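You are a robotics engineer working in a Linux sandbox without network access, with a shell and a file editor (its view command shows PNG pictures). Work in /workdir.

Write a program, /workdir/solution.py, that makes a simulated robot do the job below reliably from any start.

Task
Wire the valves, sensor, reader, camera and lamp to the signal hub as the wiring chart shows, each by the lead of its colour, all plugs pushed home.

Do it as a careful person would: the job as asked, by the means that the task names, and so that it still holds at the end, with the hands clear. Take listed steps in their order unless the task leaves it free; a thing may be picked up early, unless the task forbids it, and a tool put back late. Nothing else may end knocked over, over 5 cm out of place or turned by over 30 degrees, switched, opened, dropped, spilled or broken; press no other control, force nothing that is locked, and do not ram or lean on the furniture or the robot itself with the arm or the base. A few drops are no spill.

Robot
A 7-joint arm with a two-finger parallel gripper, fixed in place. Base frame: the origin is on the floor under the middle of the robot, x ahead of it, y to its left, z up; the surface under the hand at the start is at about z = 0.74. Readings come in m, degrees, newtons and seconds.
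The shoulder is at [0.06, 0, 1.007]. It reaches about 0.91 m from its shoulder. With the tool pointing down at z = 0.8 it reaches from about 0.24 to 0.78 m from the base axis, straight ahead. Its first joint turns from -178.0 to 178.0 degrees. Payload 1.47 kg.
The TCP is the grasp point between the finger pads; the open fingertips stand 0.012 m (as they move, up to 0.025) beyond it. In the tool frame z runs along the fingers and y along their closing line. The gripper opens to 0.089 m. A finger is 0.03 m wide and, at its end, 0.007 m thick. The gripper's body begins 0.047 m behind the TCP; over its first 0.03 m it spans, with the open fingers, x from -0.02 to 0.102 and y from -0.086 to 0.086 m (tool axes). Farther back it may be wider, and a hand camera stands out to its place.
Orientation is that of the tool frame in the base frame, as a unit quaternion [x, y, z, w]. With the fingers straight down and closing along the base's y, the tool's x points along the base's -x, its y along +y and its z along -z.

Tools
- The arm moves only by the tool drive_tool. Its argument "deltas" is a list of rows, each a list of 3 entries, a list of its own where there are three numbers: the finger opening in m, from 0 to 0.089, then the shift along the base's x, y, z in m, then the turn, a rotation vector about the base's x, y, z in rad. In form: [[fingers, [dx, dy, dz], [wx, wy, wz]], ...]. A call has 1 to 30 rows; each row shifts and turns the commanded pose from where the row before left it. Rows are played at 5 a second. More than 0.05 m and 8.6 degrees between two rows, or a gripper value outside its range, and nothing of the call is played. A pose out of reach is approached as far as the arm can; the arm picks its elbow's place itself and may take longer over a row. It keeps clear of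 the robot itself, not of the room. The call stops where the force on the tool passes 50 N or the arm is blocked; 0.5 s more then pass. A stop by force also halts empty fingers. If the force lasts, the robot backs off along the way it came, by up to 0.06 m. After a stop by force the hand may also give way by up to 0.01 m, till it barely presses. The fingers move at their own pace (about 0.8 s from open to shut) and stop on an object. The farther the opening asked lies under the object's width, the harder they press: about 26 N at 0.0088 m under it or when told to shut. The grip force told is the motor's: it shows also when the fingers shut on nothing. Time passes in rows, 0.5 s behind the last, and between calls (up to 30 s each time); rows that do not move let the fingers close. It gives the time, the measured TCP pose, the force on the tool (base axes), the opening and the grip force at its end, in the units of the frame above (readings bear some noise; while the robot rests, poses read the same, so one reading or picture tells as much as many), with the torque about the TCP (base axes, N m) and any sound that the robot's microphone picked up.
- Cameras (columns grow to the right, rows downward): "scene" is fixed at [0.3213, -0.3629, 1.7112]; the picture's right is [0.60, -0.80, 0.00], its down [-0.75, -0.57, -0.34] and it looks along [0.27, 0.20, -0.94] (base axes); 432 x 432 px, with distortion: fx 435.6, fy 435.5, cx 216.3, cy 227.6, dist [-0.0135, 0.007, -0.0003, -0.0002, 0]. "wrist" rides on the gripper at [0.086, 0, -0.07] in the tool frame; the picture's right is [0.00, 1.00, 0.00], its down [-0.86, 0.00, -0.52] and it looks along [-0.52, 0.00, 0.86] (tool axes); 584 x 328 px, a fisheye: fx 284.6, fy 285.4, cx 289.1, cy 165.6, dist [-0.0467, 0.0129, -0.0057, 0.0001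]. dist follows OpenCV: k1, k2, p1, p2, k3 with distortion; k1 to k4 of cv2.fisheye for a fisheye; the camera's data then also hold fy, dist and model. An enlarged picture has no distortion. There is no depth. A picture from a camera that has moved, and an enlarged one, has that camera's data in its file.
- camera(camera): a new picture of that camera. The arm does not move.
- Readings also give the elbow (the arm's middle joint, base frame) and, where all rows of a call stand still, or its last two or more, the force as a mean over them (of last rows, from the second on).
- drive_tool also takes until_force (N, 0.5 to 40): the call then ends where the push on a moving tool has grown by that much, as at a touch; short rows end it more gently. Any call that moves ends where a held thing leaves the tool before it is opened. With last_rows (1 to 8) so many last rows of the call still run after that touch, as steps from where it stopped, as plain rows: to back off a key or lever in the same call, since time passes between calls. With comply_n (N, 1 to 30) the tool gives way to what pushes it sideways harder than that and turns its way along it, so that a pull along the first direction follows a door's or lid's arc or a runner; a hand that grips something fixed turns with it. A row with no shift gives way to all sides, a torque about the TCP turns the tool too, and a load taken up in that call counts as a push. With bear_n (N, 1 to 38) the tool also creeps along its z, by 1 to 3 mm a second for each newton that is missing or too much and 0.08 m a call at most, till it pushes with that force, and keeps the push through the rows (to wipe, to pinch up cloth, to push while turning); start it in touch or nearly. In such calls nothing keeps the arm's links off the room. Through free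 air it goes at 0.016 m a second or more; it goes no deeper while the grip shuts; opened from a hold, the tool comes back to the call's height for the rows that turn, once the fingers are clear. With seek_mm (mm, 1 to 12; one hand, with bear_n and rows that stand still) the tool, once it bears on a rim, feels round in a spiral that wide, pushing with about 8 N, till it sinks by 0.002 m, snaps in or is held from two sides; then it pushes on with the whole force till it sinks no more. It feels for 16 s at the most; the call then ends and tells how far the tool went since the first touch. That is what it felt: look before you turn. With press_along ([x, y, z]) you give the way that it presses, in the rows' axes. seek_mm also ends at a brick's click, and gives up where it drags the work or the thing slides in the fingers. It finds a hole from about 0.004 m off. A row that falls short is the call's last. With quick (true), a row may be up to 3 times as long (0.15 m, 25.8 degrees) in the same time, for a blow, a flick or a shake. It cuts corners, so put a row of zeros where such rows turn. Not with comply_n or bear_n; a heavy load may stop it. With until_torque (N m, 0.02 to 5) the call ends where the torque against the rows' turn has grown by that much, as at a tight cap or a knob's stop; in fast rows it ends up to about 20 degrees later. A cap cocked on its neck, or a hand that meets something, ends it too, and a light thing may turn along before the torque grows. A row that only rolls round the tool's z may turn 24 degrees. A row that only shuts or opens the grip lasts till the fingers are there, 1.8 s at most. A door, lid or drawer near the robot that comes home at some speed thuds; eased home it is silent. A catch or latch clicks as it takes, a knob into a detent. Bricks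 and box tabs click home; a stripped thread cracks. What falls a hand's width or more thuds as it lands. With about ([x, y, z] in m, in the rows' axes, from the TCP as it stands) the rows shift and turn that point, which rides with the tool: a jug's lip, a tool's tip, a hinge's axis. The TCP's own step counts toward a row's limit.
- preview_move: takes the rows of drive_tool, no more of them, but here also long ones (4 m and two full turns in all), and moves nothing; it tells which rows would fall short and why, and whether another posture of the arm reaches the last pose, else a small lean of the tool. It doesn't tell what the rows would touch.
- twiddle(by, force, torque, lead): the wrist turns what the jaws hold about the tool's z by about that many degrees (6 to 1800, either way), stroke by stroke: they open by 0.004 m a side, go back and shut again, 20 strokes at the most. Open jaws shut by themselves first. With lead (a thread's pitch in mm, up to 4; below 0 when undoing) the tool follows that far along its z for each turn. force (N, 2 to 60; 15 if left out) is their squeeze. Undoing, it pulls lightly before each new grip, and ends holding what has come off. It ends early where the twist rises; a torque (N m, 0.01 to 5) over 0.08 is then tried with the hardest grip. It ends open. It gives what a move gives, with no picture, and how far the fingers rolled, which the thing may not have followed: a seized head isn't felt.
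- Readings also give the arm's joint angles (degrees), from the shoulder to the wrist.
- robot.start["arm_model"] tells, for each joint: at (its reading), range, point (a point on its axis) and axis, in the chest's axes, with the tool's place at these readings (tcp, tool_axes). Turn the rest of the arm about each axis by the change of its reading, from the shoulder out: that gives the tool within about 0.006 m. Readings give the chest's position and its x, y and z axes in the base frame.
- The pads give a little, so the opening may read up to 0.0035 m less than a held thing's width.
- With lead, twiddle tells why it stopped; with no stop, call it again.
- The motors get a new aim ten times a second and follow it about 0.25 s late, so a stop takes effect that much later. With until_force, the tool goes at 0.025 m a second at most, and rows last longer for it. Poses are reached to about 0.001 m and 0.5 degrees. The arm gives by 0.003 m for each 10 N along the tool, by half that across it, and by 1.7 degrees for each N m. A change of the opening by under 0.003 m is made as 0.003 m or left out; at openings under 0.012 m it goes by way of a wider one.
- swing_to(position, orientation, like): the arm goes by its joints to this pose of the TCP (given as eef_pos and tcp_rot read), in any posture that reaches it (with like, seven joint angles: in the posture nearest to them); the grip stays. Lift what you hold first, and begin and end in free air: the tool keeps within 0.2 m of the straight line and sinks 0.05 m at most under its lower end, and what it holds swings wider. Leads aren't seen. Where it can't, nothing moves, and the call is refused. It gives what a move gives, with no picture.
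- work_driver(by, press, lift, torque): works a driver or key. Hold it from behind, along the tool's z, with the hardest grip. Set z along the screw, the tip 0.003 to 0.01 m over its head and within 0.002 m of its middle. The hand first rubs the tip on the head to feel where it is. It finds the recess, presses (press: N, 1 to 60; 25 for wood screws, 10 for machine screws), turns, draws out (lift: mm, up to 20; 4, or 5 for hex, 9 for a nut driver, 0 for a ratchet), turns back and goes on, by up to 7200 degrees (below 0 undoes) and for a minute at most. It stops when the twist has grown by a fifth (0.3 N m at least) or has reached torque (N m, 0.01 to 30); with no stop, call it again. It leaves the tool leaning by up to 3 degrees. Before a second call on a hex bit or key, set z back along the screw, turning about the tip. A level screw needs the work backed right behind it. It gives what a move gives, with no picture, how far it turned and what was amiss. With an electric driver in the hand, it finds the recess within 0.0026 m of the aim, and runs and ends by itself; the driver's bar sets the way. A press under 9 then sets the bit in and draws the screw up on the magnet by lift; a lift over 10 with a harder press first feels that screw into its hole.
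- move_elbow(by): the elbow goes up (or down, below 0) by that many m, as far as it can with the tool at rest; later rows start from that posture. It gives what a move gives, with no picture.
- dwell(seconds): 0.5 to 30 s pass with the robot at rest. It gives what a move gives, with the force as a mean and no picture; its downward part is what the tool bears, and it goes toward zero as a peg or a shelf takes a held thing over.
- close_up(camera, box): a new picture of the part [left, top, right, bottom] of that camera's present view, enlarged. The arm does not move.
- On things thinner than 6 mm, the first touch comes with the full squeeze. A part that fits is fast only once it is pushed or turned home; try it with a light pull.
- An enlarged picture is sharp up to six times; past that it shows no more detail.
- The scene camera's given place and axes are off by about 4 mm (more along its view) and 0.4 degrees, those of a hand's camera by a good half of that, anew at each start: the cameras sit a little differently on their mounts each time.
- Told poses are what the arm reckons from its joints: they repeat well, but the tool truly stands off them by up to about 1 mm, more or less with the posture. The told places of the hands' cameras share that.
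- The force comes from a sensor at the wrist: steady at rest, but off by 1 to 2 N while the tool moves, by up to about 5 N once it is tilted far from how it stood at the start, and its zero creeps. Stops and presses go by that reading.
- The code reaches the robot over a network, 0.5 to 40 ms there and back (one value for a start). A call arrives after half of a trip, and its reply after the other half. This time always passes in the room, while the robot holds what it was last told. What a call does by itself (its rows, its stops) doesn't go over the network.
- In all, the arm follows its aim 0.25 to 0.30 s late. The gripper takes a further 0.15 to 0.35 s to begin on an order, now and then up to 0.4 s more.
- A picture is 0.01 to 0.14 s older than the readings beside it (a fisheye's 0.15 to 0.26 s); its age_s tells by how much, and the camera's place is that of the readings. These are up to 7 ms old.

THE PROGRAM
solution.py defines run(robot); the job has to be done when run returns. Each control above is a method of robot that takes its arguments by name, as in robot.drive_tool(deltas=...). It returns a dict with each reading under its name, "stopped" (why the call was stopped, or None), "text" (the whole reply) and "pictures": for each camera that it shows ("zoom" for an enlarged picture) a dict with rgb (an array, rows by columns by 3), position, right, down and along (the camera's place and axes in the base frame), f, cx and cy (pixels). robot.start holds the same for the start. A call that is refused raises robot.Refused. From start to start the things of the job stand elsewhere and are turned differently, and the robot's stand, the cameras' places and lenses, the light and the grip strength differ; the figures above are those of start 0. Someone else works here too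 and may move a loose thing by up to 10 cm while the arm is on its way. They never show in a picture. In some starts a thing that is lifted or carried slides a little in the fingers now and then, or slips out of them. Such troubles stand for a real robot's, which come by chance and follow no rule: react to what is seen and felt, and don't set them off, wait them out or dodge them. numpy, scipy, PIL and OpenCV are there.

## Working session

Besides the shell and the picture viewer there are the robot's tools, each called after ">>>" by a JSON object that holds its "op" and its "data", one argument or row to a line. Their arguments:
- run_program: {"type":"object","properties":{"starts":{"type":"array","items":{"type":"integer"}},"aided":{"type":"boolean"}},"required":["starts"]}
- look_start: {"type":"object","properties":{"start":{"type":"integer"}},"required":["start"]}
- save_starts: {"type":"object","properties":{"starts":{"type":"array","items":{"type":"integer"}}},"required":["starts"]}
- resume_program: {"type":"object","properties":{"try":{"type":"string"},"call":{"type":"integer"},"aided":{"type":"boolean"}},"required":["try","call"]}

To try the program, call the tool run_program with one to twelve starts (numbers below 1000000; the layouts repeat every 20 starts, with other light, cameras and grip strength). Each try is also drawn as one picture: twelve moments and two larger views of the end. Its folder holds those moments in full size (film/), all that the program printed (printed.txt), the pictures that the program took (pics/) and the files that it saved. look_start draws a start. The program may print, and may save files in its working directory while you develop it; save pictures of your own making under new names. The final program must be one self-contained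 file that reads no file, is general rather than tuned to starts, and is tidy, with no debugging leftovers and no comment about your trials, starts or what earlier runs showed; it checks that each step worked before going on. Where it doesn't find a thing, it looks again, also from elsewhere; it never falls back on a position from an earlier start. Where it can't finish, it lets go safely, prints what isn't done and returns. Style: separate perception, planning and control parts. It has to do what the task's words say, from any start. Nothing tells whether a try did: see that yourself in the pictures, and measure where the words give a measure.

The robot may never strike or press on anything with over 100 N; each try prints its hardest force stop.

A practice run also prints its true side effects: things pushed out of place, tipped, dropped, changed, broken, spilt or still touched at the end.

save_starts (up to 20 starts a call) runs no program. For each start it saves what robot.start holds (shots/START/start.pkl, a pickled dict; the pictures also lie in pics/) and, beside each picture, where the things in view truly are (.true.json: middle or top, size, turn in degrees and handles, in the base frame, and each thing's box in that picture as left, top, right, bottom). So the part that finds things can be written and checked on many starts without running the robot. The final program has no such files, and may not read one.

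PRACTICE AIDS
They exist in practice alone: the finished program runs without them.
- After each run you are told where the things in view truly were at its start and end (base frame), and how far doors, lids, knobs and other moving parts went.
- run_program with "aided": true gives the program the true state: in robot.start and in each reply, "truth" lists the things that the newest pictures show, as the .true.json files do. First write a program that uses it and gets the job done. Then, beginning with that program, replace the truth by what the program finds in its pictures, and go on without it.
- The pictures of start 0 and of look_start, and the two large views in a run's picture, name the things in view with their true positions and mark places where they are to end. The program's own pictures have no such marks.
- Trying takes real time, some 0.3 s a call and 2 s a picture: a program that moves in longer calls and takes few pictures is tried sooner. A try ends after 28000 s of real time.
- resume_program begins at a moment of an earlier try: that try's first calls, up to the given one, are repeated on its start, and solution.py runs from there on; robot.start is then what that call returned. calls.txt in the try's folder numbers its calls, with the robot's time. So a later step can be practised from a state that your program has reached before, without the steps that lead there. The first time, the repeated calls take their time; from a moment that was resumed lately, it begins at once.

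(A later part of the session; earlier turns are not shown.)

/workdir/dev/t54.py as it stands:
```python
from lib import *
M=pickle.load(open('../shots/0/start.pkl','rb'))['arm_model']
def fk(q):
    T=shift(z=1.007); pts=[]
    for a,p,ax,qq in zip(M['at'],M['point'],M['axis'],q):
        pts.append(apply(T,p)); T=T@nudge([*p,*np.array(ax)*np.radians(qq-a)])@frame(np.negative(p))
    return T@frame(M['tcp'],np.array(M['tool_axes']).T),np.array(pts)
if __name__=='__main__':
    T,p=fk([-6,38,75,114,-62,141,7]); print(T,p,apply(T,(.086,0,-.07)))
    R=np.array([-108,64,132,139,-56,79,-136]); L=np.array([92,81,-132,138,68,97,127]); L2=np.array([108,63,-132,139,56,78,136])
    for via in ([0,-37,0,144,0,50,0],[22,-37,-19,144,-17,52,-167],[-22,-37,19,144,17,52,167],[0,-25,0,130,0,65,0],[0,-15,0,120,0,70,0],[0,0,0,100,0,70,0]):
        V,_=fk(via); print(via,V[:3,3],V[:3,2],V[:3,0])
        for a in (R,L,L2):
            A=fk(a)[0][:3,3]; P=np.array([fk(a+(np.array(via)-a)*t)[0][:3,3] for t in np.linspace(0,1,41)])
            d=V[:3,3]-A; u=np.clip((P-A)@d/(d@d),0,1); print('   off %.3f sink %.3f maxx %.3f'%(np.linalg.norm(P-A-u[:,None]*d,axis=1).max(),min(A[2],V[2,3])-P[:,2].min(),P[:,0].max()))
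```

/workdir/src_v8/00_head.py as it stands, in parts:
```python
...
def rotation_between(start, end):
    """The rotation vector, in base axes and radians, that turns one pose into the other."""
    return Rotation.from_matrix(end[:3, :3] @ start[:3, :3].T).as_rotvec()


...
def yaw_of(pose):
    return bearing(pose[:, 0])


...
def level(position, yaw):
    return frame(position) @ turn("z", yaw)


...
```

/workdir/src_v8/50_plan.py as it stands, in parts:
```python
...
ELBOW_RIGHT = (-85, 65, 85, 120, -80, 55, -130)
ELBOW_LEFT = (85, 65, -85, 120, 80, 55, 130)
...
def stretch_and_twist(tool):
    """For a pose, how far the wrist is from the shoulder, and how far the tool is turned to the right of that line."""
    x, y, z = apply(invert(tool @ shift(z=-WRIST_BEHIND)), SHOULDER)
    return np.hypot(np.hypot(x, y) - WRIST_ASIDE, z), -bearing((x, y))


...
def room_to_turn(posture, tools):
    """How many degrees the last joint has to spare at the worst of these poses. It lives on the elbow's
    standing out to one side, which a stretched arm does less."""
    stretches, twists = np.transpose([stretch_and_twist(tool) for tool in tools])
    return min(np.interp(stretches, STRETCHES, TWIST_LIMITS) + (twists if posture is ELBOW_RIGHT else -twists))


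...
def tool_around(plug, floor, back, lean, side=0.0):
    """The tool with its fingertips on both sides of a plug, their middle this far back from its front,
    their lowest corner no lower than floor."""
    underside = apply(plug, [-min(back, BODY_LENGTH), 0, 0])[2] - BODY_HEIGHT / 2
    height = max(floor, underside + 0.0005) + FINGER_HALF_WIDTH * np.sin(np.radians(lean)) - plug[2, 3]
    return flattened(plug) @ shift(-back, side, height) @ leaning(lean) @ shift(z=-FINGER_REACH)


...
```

```bash
cd /workdir/dev && python over.py 025_start153 | cut -c1-220; grep -E "PLAN" ../runs/025_start153/printed.txt | cut -c1-330 | head -30; cat pics.py
```

```text
===== 025_start153
 ~ ~ SCAN AUDIT
#36 208s redD* [587,184 y-0] t0.18 TOW(619,361 y21)
#56 302s redH2* [589,126 y-21] t0.20 TOW(619,307 y3)
#75 390s yelD [669,93 y-20] g0.34 t0.10 IN <snap> -0.4/8
#107 498s yelH3 [656,40 y-32] g0.17 t0.10 IN <snap> -0.1/9
#137 594s bluH1 [676,210 y0] g0.27 t0.10 IN <snap> 0.0/8
#164 675s bluD [695,274 y10] hang-black0.2 g0.34 t0.10 IN <snap> -0.1/9
#190 760s redH2 [635,305 y45] g0.17 t0.10 IN <snap> 0.1/9
#217 852s redD [594,345 y66] g- t0.10 TOW(650,230 y44)
#237 934s redD [677,246 y23] hang-blue1.0 g0.40 t0.16 IN STOP[the force on the t] !a finger came down on something beside red plug.
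#254 980s redD [691,252 y24] hang-blue1.0 hang-black1.0 g0.90 t0.42 IN STOP[the force on the t] STOP[the force on the t] !a finger came down on something beside red plug.
#267 1011s redD [693,253 y24] hang-blue1.0 hang-purple0.3 hang-black1.0 g1.73 t0.53 UNPLUG:bluD(649,280 y42) <pop>
#284 1082s bluD* [652,276 y37] t0.16 TOW(664,353 y47)
#300 1145s redD [701,253 y24] hang-black0.6 g0.70 t0.47 IN <snap> -0.3/9
#327 1229s purD [616,-187 y-6] g0.48 t0.10 IN <snap> 0.1/10
#357 1325s purH6 [625,-129 y19] g0.29 t0.10 IN <snap> 0.0/10
#385 1393s blaD [609,-62 y-14] g0.34 t0.10 IN <snap> -1.0/9
#412 1480s blaH4 [624,-3 y34] g0.17 t0.10 IN <snap> -0.9/9
#439 1600s greH5 [639,-265 y-14] g0.17 t0.10 IN <snap> -0.2/9
#468 1693s greD [621,-315 y-55] g0.34 t0.10 IN <snap> -0.4/10
#495 1768s bluD [702,359 y48] hang-red1.0 hang-black0.5 g- t- UNPLUG:redD(665,249 y37) <pop>
#516 1823s bluD* [673,287 y29] t0.37 TOW(664,353 y47)
#533 1862s redD [701,264 y24] hang-black1.0 g0.86 t0.49 IN <snap> -0.1/9
#559 1933s bluD [705,357 y47] hang-red1.0 hang-black0.3 g- t- UNPLUG:redD(665,249 y37) <pop>
#576 1978s bluD* [676,290 y29] t0.49 TOW(664,353 y47) back
#593 2035s redD [701,267 y25] hang-black0.5 g1.19 t0.71 IN <snap> 0.0/9
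#619 2105s bluD [700,362 y49] hang-red0.8 g- t- !blue plug cannot be taken as it lies.
#627 2121s bluD [699,362 y49] hang-red1.0 hang-blue0.2 g- t- !blue plug cannot be taken as it lies.
#635 2137s bluD [699,362 y49] hang-red0.9 hang-black0.8 g- t- !blue plug cannot be taken as it lies. AUDIT -0.6/9 0.3/10 -0.3/9 0.3/10 -0.1/8 -0.8/9 0.4/9 0.1/8 0.3/9 0.2/9 1.4/0 0.1/0 -0.2/8
#677 2221s bluD [698,361,748 y48] hang-red0.6 hang-black0.2 g- t- !blue plug cannot be taken as it lies.
#685 2239s bluD [699,361 y48] hang-red0.7 hang-black0.2 g- t- !blue plug cannot be taken as it lies.
#693 2257s bluD [698,361,748 y48] hang-red0.7 g- t- !blue plug cannot be taken as it lies. AUDIT -0.6/9 0.3/10 -0.1/9 0.2/10 0.0/8 -0.3/9 0.6/9 0.2/8 0.4/8 0.2/9 1.4/0 0.0/0 -0.2/9
Traceback (most recent call last):
SystemError: time limit
END 2340 s real
  PLAN yel red blu pur bla gre  | greD(628,-319,-18)@-321+0 greH5(641,-269,-18)@-271-1 purD(616,-188,-6)@-193+0 purH6(622,-137,-6)@-142+0 blaD(609,-62,-12)@-65+2 blaH4(622,-12,-12)@-15-1 yelH3(655,45,-12)@42+0 yelD(669,95,-12)@92+0 redH2(589,133,0)@126+87 redD(588,185,0)@178+79 bluH1(677,215,30)@200+132 bluD(650,259,30)@244+132 
  PLAN pur bla gre yel blu red  | greD(628,-319,-18)@-321+0 greH5(641,-269,-18)@-271-1 purD(616,-188,-6)@-193+0 purH6(622,-137,-6)@-142+0 blaD(609,-62,-12)@-65+2 blaH4(622,-12,-12)@-15+0 yelH3(655,45,-12)@42+0 yelD(669,95,-12)@92+0 bluH1(677,215,30)@200+13 bluD(650,259,30)@244+13 redH2(589,133,0)@126+175 redD(588,185,0)@178+167 
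  PLAN yel blu red pur bla gre  | greD(628,-319,-18)@-321+0 greH5(641,-269,-18)@-271-1 purD(616,-188,-6)@-193+0 purH6(622,-137,-6)@-142+0 blaD(609,-60,-12)@-64+0 blaH4(622,-10,-12)@-14-3 yelH3(654,42,-18)@40+0 yelD(668,92,-18)@90+0 bluH1(677,214,30)@199+14 bluD(650,259,30)@244+13 redH2(588,132,0)@125+176 redD(587,185,0)@178+167 
  PLAN yel blu red pur bla gre  | greD(628,-319,-18)@-321+0 greH5(641,-269,-18)@-271-1 purD(616,-188,-6)@-193+0 purH6(622,-137,-6)@-142+0 blaD(609,-60,-12)@-64+0 blaH4(622,-10,-12)@-14-3 yelH3(654,42,-18)@40+0 yelD(668,92,-18)@90+0 bluH1(677,214,30)@199+14 bluD(650,259,30)@244+13 redH2(589,132,0)@125+176 redD(620,361,21)@349+0 c
  PLAN yel blu red pur bla gre  | greD(628,-319,-18)@-321+0 greH5(641,-269,-18)@-271-1 purD(616,-188,-6)@-193+0 purH6(622,-137,-6)@-142+0 blaD(609,-61,-12)@-65+1 blaH4(621,-11,-12)@-15-2 yelH3(654,41,-18)@39+0 yelD(669,95,-12)@91+0 bluH1(673,212,30)@197+15 bluD(650,259,30)@244+12 redH2(589,127,-18)@125+175 redD(617,361,30)@346+0
  PLAN yel blu red pur bla gre  | greD(628,-319,-18)@-321+0 greH5(641,-269,-18)@-271-1 purD(616,-188,-6)@-193+0 purH6(622,-137,-6)@-142+0 blaD(609,-61,-12)@-65+1 blaH4(621,-11,-12)@-15-2 yelH3(654,41,-18)@39+0 yelD(669,95,-12)@91+0 bluH1(673,212,30)@197+15 bluD(650,259,30)@244+12 redH2(620,308,4)@300+1 redD(617,361,30)@346+0 c2.
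  PLAN yel blu red pur bla gre  | greD(628,-319,-18)@-321+0 greH5(641,-269,-18)@-271-1 purD(616,-188,-6)@-193+0 purH6(622,-137,-6)@-142+0 blaD(609,-61,-12)@-65+1 blaH4(621,-11,-12)@-15-2 yelH3(653,42,-18)@40+0 yelD(668,94,-18)@92+0 bluH1(676,210,0)@203+10 bluD(676,265,-6)@260+0 redH2(621,310,12)@300+1 redD(609,353,18)@341+4 c0.3
  PLAN yel blu red pur bla gre  | greD(628,-319,-18)@-321+0 greH5(641,-269,-18)@-271-1 purD(616,-188,-6)@-193+0 purH6(622,-137,-6)@-142+0 blaD(610,-60,-12)@-64+0 blaH4(621,-10,-12)@-14-3 yelH3(654,42,-18)@40+0 yelD(668,94,-18)@92+0 bluH1(676,210,0)@203+9 bluD(676,265,-6)@260+0 redH2(621,310,12)@300+0 redD(610,353,18)@341+3 c0.32
  PLAN yel blu red pur bla gre  | greD(628,-319,-18)@-321+0 greH5(641,-269,-18)@-271-1 purD(616,-188,-6)@-193+0 purH6(622,-137,-6)@-142+0 blaD(610,-60,-12)@-64+0 blaH4(621,-10,-12)@-14-3 yelH3(654,43,-18)@41+0 bluH1(676,210,0)@203+9 bluD(676,265,-6)@260+0 redH2(621,310,12)@300+0 redD(610,353,18)@341+3 c-0.15  cpu0.1
  PLAN yel blu red pur bla gre  | greD(628,-319,-18)@-321+0 greH5(639,-268,-18)@-270-3 purD(616,-188,-6)@-193+0 purH6(622,-137,-6)@-142+0 blaD(609,-60,-12)@-64+0 blaH4(621,-10,-12)@-14-3 yelH3(656,42,-30)@43+0 bluH1(677,215,6)@206+7 bluD(676,265,-6)@260+0 redH2(621,310,12)@300+1 redD(611,353,18)@341+4 c-0.19  cpu0.1
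  PLAN blu red pur bla gre  | greD(628,-319,-18)@-321+0 greH5(639,-268,-18)@-270-3 purD(616,-188,-6)@-193+0 purH6(622,-137,-6)@-142+0 blaD(609,-60,-12)@-64+0 blaH4(622,-6,-6)@-11+0 bluH1(677,215,6)@206+0 bluD(676,265,-6)@260+0 redH2(621,310,12)@300+0 redD(611,353,18)@341+0 c0.25  cpu0.0
  PLAN blu red pur bla gre  | greD(628,-319,-18)@-321+0 greH5(639,-268,-18)@-270-3 purD(616,-188,-6)@-193+0 purH6(622,-137,-6)@-142+0 blaD(609,-60,-12)@-64+0 blaH4(622,-6,-6)@-11+0 bluH1(677,209,0)@203+0 bluD(676,265,-6)@260+0 redH2(622,311,12)@301+0 redD(610,352,18)@341+0 c0.21  cpu0.0
  PLAN blu red pur bla gre  | greD(628,-319,-18)@-321+0 greH5(639,-268,-18)@-270-3 purD(616,-188,-6)@-193+0 purH6(622,-137,-6)@-142+0 blaD(609,-60,-12)@-64+0 blaH4(622,-6,-6)@-11+0 bluD(676,266,-6)@261+0 redH2(622,311,12)@301+0 redD(610,352,18)@341+0 c-0.27  cpu0.0
  PLAN blu red pur bla gre  | greD(628,-319,-18)@-321+0 greH5(639,-268,-18)@-270-3 purD(616,-188,-6)@-193+0 purH6(622,-137,-6)@-142+0 blaD(609,-60,-12)@-64+0 blaH4(622,-6,-6)@-11+0 bluD(696,273,12)@263+0 redH2(619,305,48)@286+2 redD(604,352,36)@336+0 c-0.29  cpu0.0
  PLAN red pur bla gre  | greD(628,-319,-18)@-321+0 greH5(639,-268,-18)@-270-3 purD(616,-188,-6)@-193+0 purH6(622,-137,-6)@-142+0 blaD(609,-60,-12)@-64+0 blaH4(622,-6,-6)@-11+0 redH2(620,306,48)@287+0 redD(604,352,36)@336+0 c0.20  cpu0.0
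  PLAN red pur bla gre  | greD(628,-319,-18)@-321+0 greH5(639,-268,-18)@-270-3 purD(616,-188,-6)@-193+0 purH6(622,-137,-6)@-142+0 blaD(609,-60,-12)@-64+0 blaH4(622,-6,-6)@-11+0 redH2(634,305,48)@287+0 redD(597,346,42)@329+0 c0.19  cpu0.0
  PLAN red pur bla gre  | greD(628,-319,-18)@-321+0 greH5(639,-268,-18)@-270-3 purD(616,-188,-6)@-193+0 purH6(622,-137,-6)@-142+0 blaD(609,-60,-12)@-64+0 blaH4(622,-6,-6)@-11+0 redD(597,347,42)@330+0 c-0.25  cpu0.0
  PLAN red pur bla gre  | greD(628,-319,-18)@-321+0 greH5(639,-268,-18)@-270-3 purD(616,-188,-6)@-193+0 purH6(622,-137,-6)@-142+0 blaD(609,-60,-12)@-64+0 blaH4(622,-6,-6)@-11+0 redD(594,345,66)@324+0 c-0.31  cpu0.0
  PLAN red pur bla gre  | greD(628,-319,-18)@-321+0 greH5(639,-268,-18)@-270-3 purD(616,-188,-6)@-193+0 purH6(622,-137,-6)@-142+0 blaD(609,-60,-12)@-64+0 blaH4(622,-6,-6)@-11+0 redD(650,231,44)@214+0 c-0.33  cpu0.0
  PLAN red pur bla gre  | greD(628,-319,-18)@-321+0 greH5(639,-268,-18)@-270-3 purD(616,-188,-6)@-193+0 purH6(622,-137,-6)@-142+0 blaD(609,-60,-12)@-64+0 blaH4(622,-6,-6)@-11+0 redD(678,245,24)@232+0 c-0.33  cpu0.0
  PLAN red pur bla gre  | greD(628,-319,-18)@-321+0 greH5(639,-268,-18)@-270-3 purD(616,-188,-6)@-193+0 purH6(622,-137,-6)@-142+0 blaD(609,-60,-12)@-64+0 blaH4(622,-6,-6)@-11+0 redD(677,246,23)@233+0 c-0.32  cpu0.0
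  PLAN red pur bla gre  | greD(628,-319,-18)@-321+0 greH5(639,-268,-18)@-270-3 purD(616,-188,-6)@-193+0 purH6(622,-137,-6)@-142+0 blaD(609,-60,-12)@-64+0 blaH4(622,-6,-6)@-11+0 redD(691,251,24)@238+0 c-0.33  cpu0.0
  PLAN red pur bla gre  | greD(628,-319,-18)@-321+0 greH5(639,-268,-18)@-270-3 purD(616,-188,-6)@-193+0 purH6(622,-137,-6)@-142+0 blaD(609,-60,-12)@-64+0 blaH4(622,-6,-6)@-11+0 redD(691,253,24)@239+0 c-0.32  cpu0.0
  PLAN red pur bla gre  | greD(628,-319,-18)@-321+0 greH5(639,-268,-18)@-270-3 purD(616,-188,-6)@-193+0 purH6(622,-137,-6)@-142+0 blaD(609,-60,-12)@-64+0 blaH4(622,-6,-6)@-11+0 redD(695,252,24)@239+0 c-0.33  cpu0.0
  PLAN red blu pur bla gre  | greD(628,-319,-18)@-321+0 greH5(639,-268,-18)@-270-3 purD(616,-188,-6)@-193+0 purH6(622,-137,-6)@-142+0 blaD(609,-60,-12)@-64+0 blaH4(622,-6,-6)@-11+0 redD(694,253,25)@240+0 bluD(651,281,42)@263+69 c1.03 TOW blue@(650.9,280.7,747.0 y42.0 p0.0 r0.0)->D cpu0.0
  PLAN red blu pur bla gre  | greD(628,-319,-18)@-321+0 greH5(639,-268,-18)@-270-3 purD(616,-188,-6)@-193+0 purH6(622,-137,-6)@-142+0 blaD(609,-60,-12)@-64+0 blaH4(622,-6,-6)@-11+0 redD(669,241,30)@226+0 bluD(654,275,36)@259+73 c1.06 TOW blue@(653.9,275.0,747.0 y36.0 p0.0 r0.0)->D cpu0.0
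  PLAN red blu pur bla gre  | greD(628,-319,-18)@-321+0 greH5(639,-268,-18)@-270-3 purD(616,-188,-6)@-193+0 purH6(622,-137,-6)@-142+0 blaD(609,-60,-12)@-64+0 blaH4(622,-6,-6)@-11+0 redD(670,240,30)@225+0 bluD(665,353,47)@335+0 c-0.27  cpu0.0
  PLAN red blu pur bla gre  | greD(628,-319,-18)@-321+0 greH5(639,-268,-18)@-270-3 purD(616,-188,-6)@-193+0 purH6(622,-137,-6)@-142+0 blaD(609,-60,-12)@-64+0 blaH4(622,-6,-6)@-11+0 redD(702,253,24)@239+0 bluD(661,346,48)@327+5 c-0.27  cpu0.0
  PLAN pur bla gre blu  | greD(628,-319,-18)@-321+0 greH5(639,-268,-18)@-270-3 purD(616,-188,-6)@-193+0 purH6(622,-137,-6)@-142+0 blaD(609,-60,-12)@-64+0 blaH4(622,-6,-6)@-11+0 bluD(661,346,48)@327+0 c0.31  cpu0.0
  PLAN pur bla gre blu  | greD(627,-315,-12)@-319+0 greH5(638,-268,-18)@-270-3 purD(616,-188,-6)@-193+0 purH6(622,-136,-6)@-141+0 blaD(610,-62,-12)@-66+2 blaH4(623,-12,-12)@-16+0 bluD(661,346,48)@327+0 c0.23  cpu0.0
import sys,cv2,numpy as np
# pics.py size cols run:n,n,n run:n ...
S,C=int(sys.argv[1]),int(sys.argv[2]); ims=[]
for a in sys.argv[3:]:
    r,ns=a.split(':')
    for n in ns.split(','):
        im=cv2.imread(f'/workdir/runs/{r}/p{int(n):04d}.png'); im=np.clip(255*(im/255.)**.75,0,255).astype(np.uint8)
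        h=im.shape[0]*S//im.shape[1]; im=cv2.resize(im,(S,h),interpolation=cv2.INTER_AREA); im=np.pad(im,((0,S-h),(0,0),(0,0)))
        cv2.putText(im,f'{r[-7:]} {n}',(3,14),0,.45,(255,0,255),1); ims.append(im)
while len(ims)%C: ims.append(ims[0]*0)
cv2.imwrite('/workdir/dev/a.png',np.vstack([np.hstack(ims[i:i+C]) for i in range(0,len(ims),C)]))
```

View /workdir/runs/025_start153/film.png

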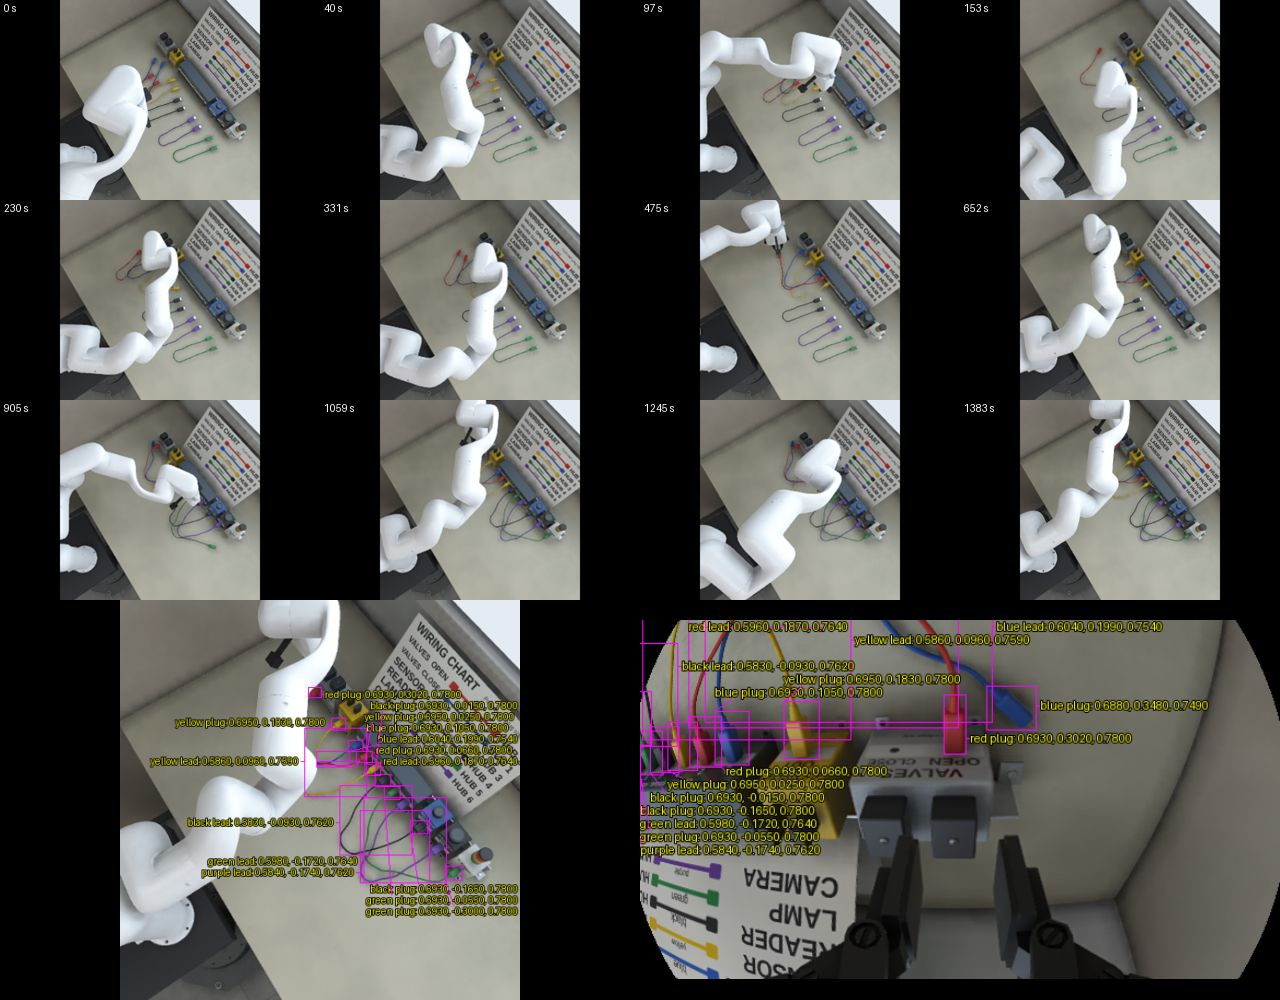

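```bash
cd /workdir/dev && cat lib.py | head -20; cat > t60.py <<'E'
from t54 import *
from scipy.optimize import least_squares
print(M['range'])
def ik(tool,q0,ez):
    def f(q):
        T,p=fk(q); return np.r_[(T[:3,3]-tool[:3,3])*100,rotation_between(T,tool)*30,(p[3][2]-ez)*100]
    r=least_squares(f,q0); return r.x,np.abs(r.fun).max()
for plug in (level((.594,.345,.7475),66),level((.64,.31,.7475),52),level((.613,-.07,.7475),78),level((.709,.302,.78),0),level((.709,.352,.78),0)):
  for lean in (5,17,25):
    tool=tool_around(plug,plug[2,3]-.0057,.021,lean)
    st,tw=stretch_and_twist(tool)
    for name,q0,post in (('R',[-30,70,100,95,-69,98,-140],ELBOW_RIGHT),('L',[60,70,-100,95,69,98,140],ELBOW_LEFT)):
        out=[]
        for ez in (1.15,1.1,1.05,1.0,.95,.9):
            q,e=ik(tool,q0,ez); q0=q if e<.01 else q0; out.append('%.0f(j2 %.0f)'%(176-abs(q[6]),q[1]) if e<.01 else '-')
        print(np.round(plug[:2,3],3),round(yaw_of(plug)),lean,name,'st %.3f tw %.0f model %.1f'%(st,tw,room_to_turn(post,[tool])),out)
E
python t60.py
```

```text
import sys,time,pickle,glob,json
exec(''.join(open(f).read() for f in sorted(glob.glob('/workdir/src/[0-8]*.py'))))
np.set_printoptions(precision=3, suppress=True, linewidth=180)
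from geo import sheet
from scipy.optimize import least_squares
def P(p): return list(pickle.load(open(p,'rb'))['pictures'].values())[0]
def show(p):
    e=Rotation.from_matrix(p[:3,:3]).as_euler('ZYX',degrees=True); return f'({p[0,3]*1e3:.1f},{p[1,3]*1e3:.1f},{p[2,3]*1e3:.1f} y{e[0]:.1f} p{e[1]:.1f} r{e[2]:.1f})'
OFF=[.1,.06,.02,-.02,-.06,-.1]; DEV=[.297,.253,.178,-.17,-.238,-.306]
def mkrail(y,x=.709,yaw=0):
    f=level((x,y,.78),yaw); return Rail(f,[Socket(f@shift(y=o),PLUG_KINDS[0]) for o in OFF],[Socket(f@shift(y=o),PLUG_KINDS[0]) for o in DEV])
W=dict(red=.015,yellow=.015,green=.015,blue=.015,purple=.019,black=.019)
def draw(view,poses,im=None):
    im=np.clip(view.rgb,0,255).astype(np.uint8) if im is None else im
    for pose,w in poses:
        pts,_=outline(view,pose,w)
        for u in view.project(apply(pose,pts)): cv2.circle(im,(int(u[0]*16),int(u[1]*16)),12,(255,0,255),-1,cv2.LINE_AA,4)
    return im
import re,functools
_M=pickle.load(open('/workdir/shots/0/start.pkl','rb'))['arm_model']
[[-175.0, 175.0], [-116.0, 118.0], [-175.0, 175.0], [-3.0, 181.0], [-175.0, 175.0], [-95.0, 178.0], [-175.0, 175.0]]
[0.594 0.345] 66 5 R st 0.523 tw -36 model -4.0 ['-12(j2 54)', '-5(j2 68)', '-2(j2 80)', '-1(j2 92)', '-3(j2 103)', '-6(j2 116)']
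[0.594 0.345] 66 5 L st 0.523 tw -36 model 67.0 ['62(j2 55)', '68(j2 68)', '70(j2 80)', '70(j2 92)', '68(j2 104)', '63(j2 116)']
[0.594 0.345] 66 17 R st 0.481 tw -40 model -4.6 ['-10(j2 55)', '-3(j2 68)', '-0(j2 80)', '-0(j2 91)', '-1(j2 102)', '-4(j2 114)']
[0.594 0.345] 66 17 L st 0.481 tw -40 model 75.6 ['79(j2 56)', '80(j2 68)', '79(j2 80)', '77(j2 91)', '74(j2 103)', '69(j2 114)']
[0.594 0.345] 66 25 R st 0.457 tw -44 model -7.0 ['-10(j2 55)', '-2(j2 67)', '0(j2 79)', '0(j2 90)', '-1(j2 101)', '-4(j2 113)']
[0.594 0.345] 66 25 L st 0.457 tw -44 model 81.9 ['89(j2 56)', '88(j2 69)', '86(j2 80)', '83(j2 91)', '78(j2 102)', '73(j2 114)']
[0.64 0.31] 52 5 R st 0.541 tw -26 model 3.9 ['-6(j2 54)', '3(j2 67)', '6(j2 80)', '7(j2 92)', '5(j2 104)', '1(j2 116)']
[0.64 0.31] 52 5 L st 0.541 tw -26 model 55.1 ['47(j2 54)', '55(j2 67)', '58(j2 80)', '58(j2 92)', '55(j2 104)', '50(j2 117)']
[0.64 0.31] 52 17 R st 0.494 tw -29 model 5.4 ['1(j2 55)', '8(j2 67)', '10(j2 79)', '10(j2 91)', '8(j2 102)', '5(j2 114)']
[0.64 0.31] 52 17 L st 0.494 tw -29 model 63.5 ['66(j2 55)', '68(j2 68)', '68(j2 80)', '66(j2 91)', '63(j2 103)', '57(j2 115)']
[0.64 0.31] 52 25 R st 0.467 tw -33 model 4.0 ['5(j2 55)', '11(j2 67)', '13(j2 79)', '12(j2 90)', '10(j2 101)', '7(j2 113)']
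[0.64 0.31] 52 25 L st 0.467 tw -33 model 69.2 ['78(j2 55)', '77(j2 68)', '75(j2 80)', '72(j2 91)', '67(j2 102)', '62(j2 114)']
[ 0.613 -0.07 ] 78 5 R st 0.480 tw -90 model -54.1 ['-61(j2 56)', '-55(j2 69)', '-52(j2 80)', '-51(j2 92)', '-52(j2 103)', '-54(j2 115)']
[ 0.613 -0.07 ] 78 5 L st 0.480 tw -90 model 125.4 ['123(j2 56)', '127(j2 69)', '128(j2 81)', '128(j2 92)', '127(j2 103)', '123(j2 115)']
[ 0.613 -0.07 ] 78 17 R st 0.482 tw -95 model -59.9 ['-74(j2 56)', '-66(j2 68)', '-61(j2 80)', '-58(j2 91)', '-57(j2 103)', '-58(j2 114)']
[ 0.613 -0.07 ] 78 17 L st 0.482 tw -95 model 130.8 ['131(j2 56)', '133(j2 69)', '134(j2 81)', '132(j2 92)', '129(j2 103)', '124(j2 115)']
[ 0.613 -0.07 ] 78 25 R st 0.487 tw -99 model -63.8 ['-85(j2 55)', '-74(j2 68)', '-68(j2 79)', '-64(j2 91)', '-62(j2 102)', '-61(j2 114)']
[ 0.613 -0.07 ] 78 25 L st 0.487 tw -99 model 133.9 ['135(j2 56)', '137(j2 69)', '136(j2 81)', '134(j2 92)', '131(j2 103)', '124(j2 115)']
[0.709 0.302] 0 5 R st 0.601 tw 27 model 47.3 ['-', '45(j2 65)', '50(j2 80)', '49(j2 93)', '44(j2 107)', '22(j2 121)']
[0.709 0.302] 0 5 L st 0.601 tw 27 model -5.7 ['-', '-9(j2 65)', '-4(j2 80)', '-3(j2 93)', '-7(j2 107)', '-29(j2 121)']
[0.709 0.302] 0 17 R st 0.553 tw 29 model 57.8 ['55(j2 54)', '60(j2 67)', '61(j2 80)', '59(j2 92)', '55(j2 105)', '48(j2 117)']
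[0.709 0.302] 0 17 L st 0.553 tw 29 model -1.2 ['-13(j2 53)', '-2(j2 67)', '2(j2 80)', '2(j2 92)', '0(j2 104)', '-5(j2 117)']
[0.709 0.302] 0 25 R st 0.525 tw 33 model 63.8 ['68(j2 54)', '70(j2 68)', '68(j2 80)', '65(j2 92)', '61(j2 104)', '54(j2 116)']
[0.709 0.302] 0 25 L st 0.525 tw 33 model -1.2 ['-9(j2 54)', '1(j2 67)', '4(j2 79)', '4(j2 91)', '3(j2 103)', '-1(j2 116)']
[0.709 0.352] 0 5 R st 0.624 tw 30 model 45.2 ['-', '37(j2 63)', '48(j2 78)', '48(j2 94)', '38(j2 110)', '-']
[0.709 0.352] 0 5 L st 0.624 tw 30 model -15.1 ['-', '-25(j2 63)', '-13(j2 78)', '-12(j2 94)', '-21(j2 110)', '-']
[0.709 0.352] 0 17 R st 0.578 tw 33 model 57.9 ['49(j2 52)', '60(j2 66)', '61(j2 80)', '60(j2 93)', '55(j2 105)', '45(j2 119)']
[0.709 0.352] 0 17 L st 0.578 tw 33 model -8.9 ['-30(j2 52)', '-12(j2 66)', '-6(j2 79)', '-5(j2 92)', '-8(j2 105)', '-14(j2 119)']
[0.709 0.352] 0 25 R st 0.551 tw 37 model 65.1 ['66(j2 53)', '70(j2 67)', '69(j2 80)', '66(j2 92)', '61(j2 104)', '53(j2 117)']
[0.709 0.352] 0 25 L st 0.551 tw 37 model -8.2 ['-25(j2 53)', '-10(j2 66)', '-4(j2 79)', '-3(j2 91)', '-5(j2 104)', '-9(j2 116)']
```

```bash
cd /workdir/dev && ls; for f in x_*.py; do echo "## $f"; head -30 $f; done | head -150
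```

```text
a.png
b.png
ba.py
base.py
cals.pkl
fitplug.py
geo.py
inject.py
kin.py
layouts.pkl
layouts.py
lib.py
log.sh
mkresume.py
o1.txt
o2.txt
odd.py
only_survey.py
order.py
over.py
part.sh
pics.py
plugfit.pkl
push.py
resume.py
s0.txt
s1.txt
sc0.png
sc1.png
sc2.png
sc3.png
sc4.png
seated.pkl
seated_r.pkl
side.py
sim.py
sub.py
surveys.pkl
t1.py
t10.py
t11.py
t12.py
t13.py
t14.py
t15.py
t16.py
t17.py
t18.py
t19.py
t2.py
t20.py
t21.py
t22.py
t23.py
t24.py
t25.py
t26.py
t27.py
t28.pkl
t28.py
t3.py
t30.py
t31.py
t32.py
t33.py
t34.py
t35.py
t36.py
t37.py
t38.py
t39.py
t4.py
t40.py
t41.py
t42.py
t43.py
t44.py
t45.py
t46.py
t5.py
t50.npy
t50.py
t51.py
t52.py
t53.py
t54.py
t55.py
t56.py
t6.py
t60.py
t7.py
t8.py
t9.py
tail.py
wide.py
width.py
x_swing.py
## x_swing.py
def _run(robot):
    hand = Hand(robot)
    first = int(robot.start["joint angles"][1]) % 2
    for i in range(6):
        attempt(hand.take_posture, (ELBOW_LEFT, ELBOW_RIGHT)[(i + first) % 2]); print(hand.reading['elbow'])
        hand.travel(hand.viewpoint((0.68, [-.3, .3, -.1, .1][i % 4] * (1 - 2 * first), 0.75), 0.25, 5, 0))
```

```bash
cd /workdir/dev && grep -nE "close_up|camera " ../runs/025_start153/printed.txt | awk '{print $2}' | tr -d '#' | awk '$1>205 && $1<305' | tr '\n' ' '; echo; cat sim.py; sed -n 1,40p ../runs/025_start153/calls.txt | cut -c1-150 | head -12
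```

```text
215 217 223 225 227 237 243 245 247 254 256 258 260 267 269 271 273 284 286 288 290 300 302 304 
from lib import *
def wrapped(d): return (d+180)%360-180
KIND=dict(red=0,blue=0,green=0,yellow=1,black=2,purple=3)
SOCK=dict(red=(.297,.06),blue=(.253,.10),yellow=(.178,.02),black=(-.02,-.17),purple=(-.10,-.238),green=(-.06,-.306))
class Map:
    def __init__(s,rail,leads): s.rail=rail; s.leads=leads
def clutter_at(maps,points,colours,unseen=0):
    out=np.zeros(len(points))
    for l in maps[0].leads:
        if l.colour in colours:
            for p in l.last_seen:
                x,y,_=apply(invert(p),points).T; out=np.maximum(out,((x<0)&(x>-.2)&(abs(y)<np.where(x>-.032,.009,.002))))
    return out
import lib; lib.clutter_at=clutter_at
def swung(plug,other):
    middle=apply(plug,(-.016,0,0)); bend=bend_between(level(other[:3,3],0),plug); sw=wrapped(bearing(middle[:2]-bend)-yaw_of(plug))
    return level(middle,yaw_of(plug)+.75*sw)@shift(.016)
L=pickle.load(open('layouts.pkl','rb')); tot=0
for k,(hub,plugs) in L.items():
    if len(sys.argv)>1 and k%2!=int(sys.argv[1]): continue
    leads=[]
    for c,ps in plugs.items():
        so=[Socket(level((.709,hub+o,.78),0),PLUG_KINDS[KIND[c]],'H' if abs(o)<.11 else 'D') for o in SOCK[c]]; leads.append(Lead(c,so,[level((*p[:2,3],.7475),yaw_of(p)) for p in ps]))
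    if k==13: next(l for l in leads if l.colour=="red").beneath={"blue"}
    ss=[s for l in leads for s in l.sockets]; rail=Rail(level((.709,hub,.78),0),[s for s in ss if s.name=='H'],[s for s in ss if s.name=='D'])
    nm=lambda s:dict(red='r',blue='b',yellow='y',black='k',purple='p',green='g')[s.lead.colour]+s.socket.name
    hand=level((.6,hub+.2,.9),0); out=''; t=time.time(); risk=0
    while any(l.open_sockets for l in leads):
        plan=make_plan(steps_of(leads,rail),rail,hand); v=plan.next_tow(); st=plan.next_plug()
        if v:
            boxes=rail_boxes(rail)+[b for s in plan.row if s is not v for b in plug_boxes(s.plug,s.lead.kind.width)]
            g=Grip(tool_around(v.plug,.742,.02,14),.027,.015,0); cords=list(present_cords(leads).values())
            spot=plan_spot(v,[s for s in plan.row if s is not v],g,cords,boxes,Map(rail,leads),posture_for_tow(v,g,rail,None)); v.socket.tows+=1; tot+=1
            d=(spot[:2,3]-v.plug[:2,3])*1e3; out+=f' {nm(v)}({d[0]:.0f},{d[1]:.0f}>{(.709-spot[0,3])*1e3:.0f},{place_of(spot,rail)*1e3:.0f},{yaw_of(spot):.0f})'; v.lead.forget(v.plug); m=v.lead.last_seen[0]; mid=apply(m,(-.016,0,0)); b=apply(m,(-.213,0,0))+(spot-v.plug)[:3,3]/2; v.lead.last_seen=[spot,level(mid,bearing(mid-b))@shift(.016)]; hand=spot; continue
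        c=cover(present_cords(leads).values(),st.plug,st.lead.kind.width); a=awkwardness(st.plug,st.socket); risk+=c
        out+=' '+nm(st)+(f'[{c:.2f}]' if c>.12 else '')+(f'<{a:.1f}>' if a>.3 else '')
        st.socket.filled=True; st.lead.last_seen=[swung(p,st.socket.pose) for p in st.lead.last_seen if p is not st.plug]; hand=st.socket.pose
    print(k,f'r{risk:.1f}',out)
print('tows',tot,time.time()-t)
1 1.4 s drive_tool
2 5.0 s swing_to
3 8.2 s swing_to
4 10.1 s drive_tool
5 11.9 s drive_tool
6 11.9 s camera
7 14.6 s drive_tool
8 14.6 s close_up
9 16.6 s drive_tool
10 16.6 s close_up
11 18.5 s drive_tool
12 18.5 s close_up
```

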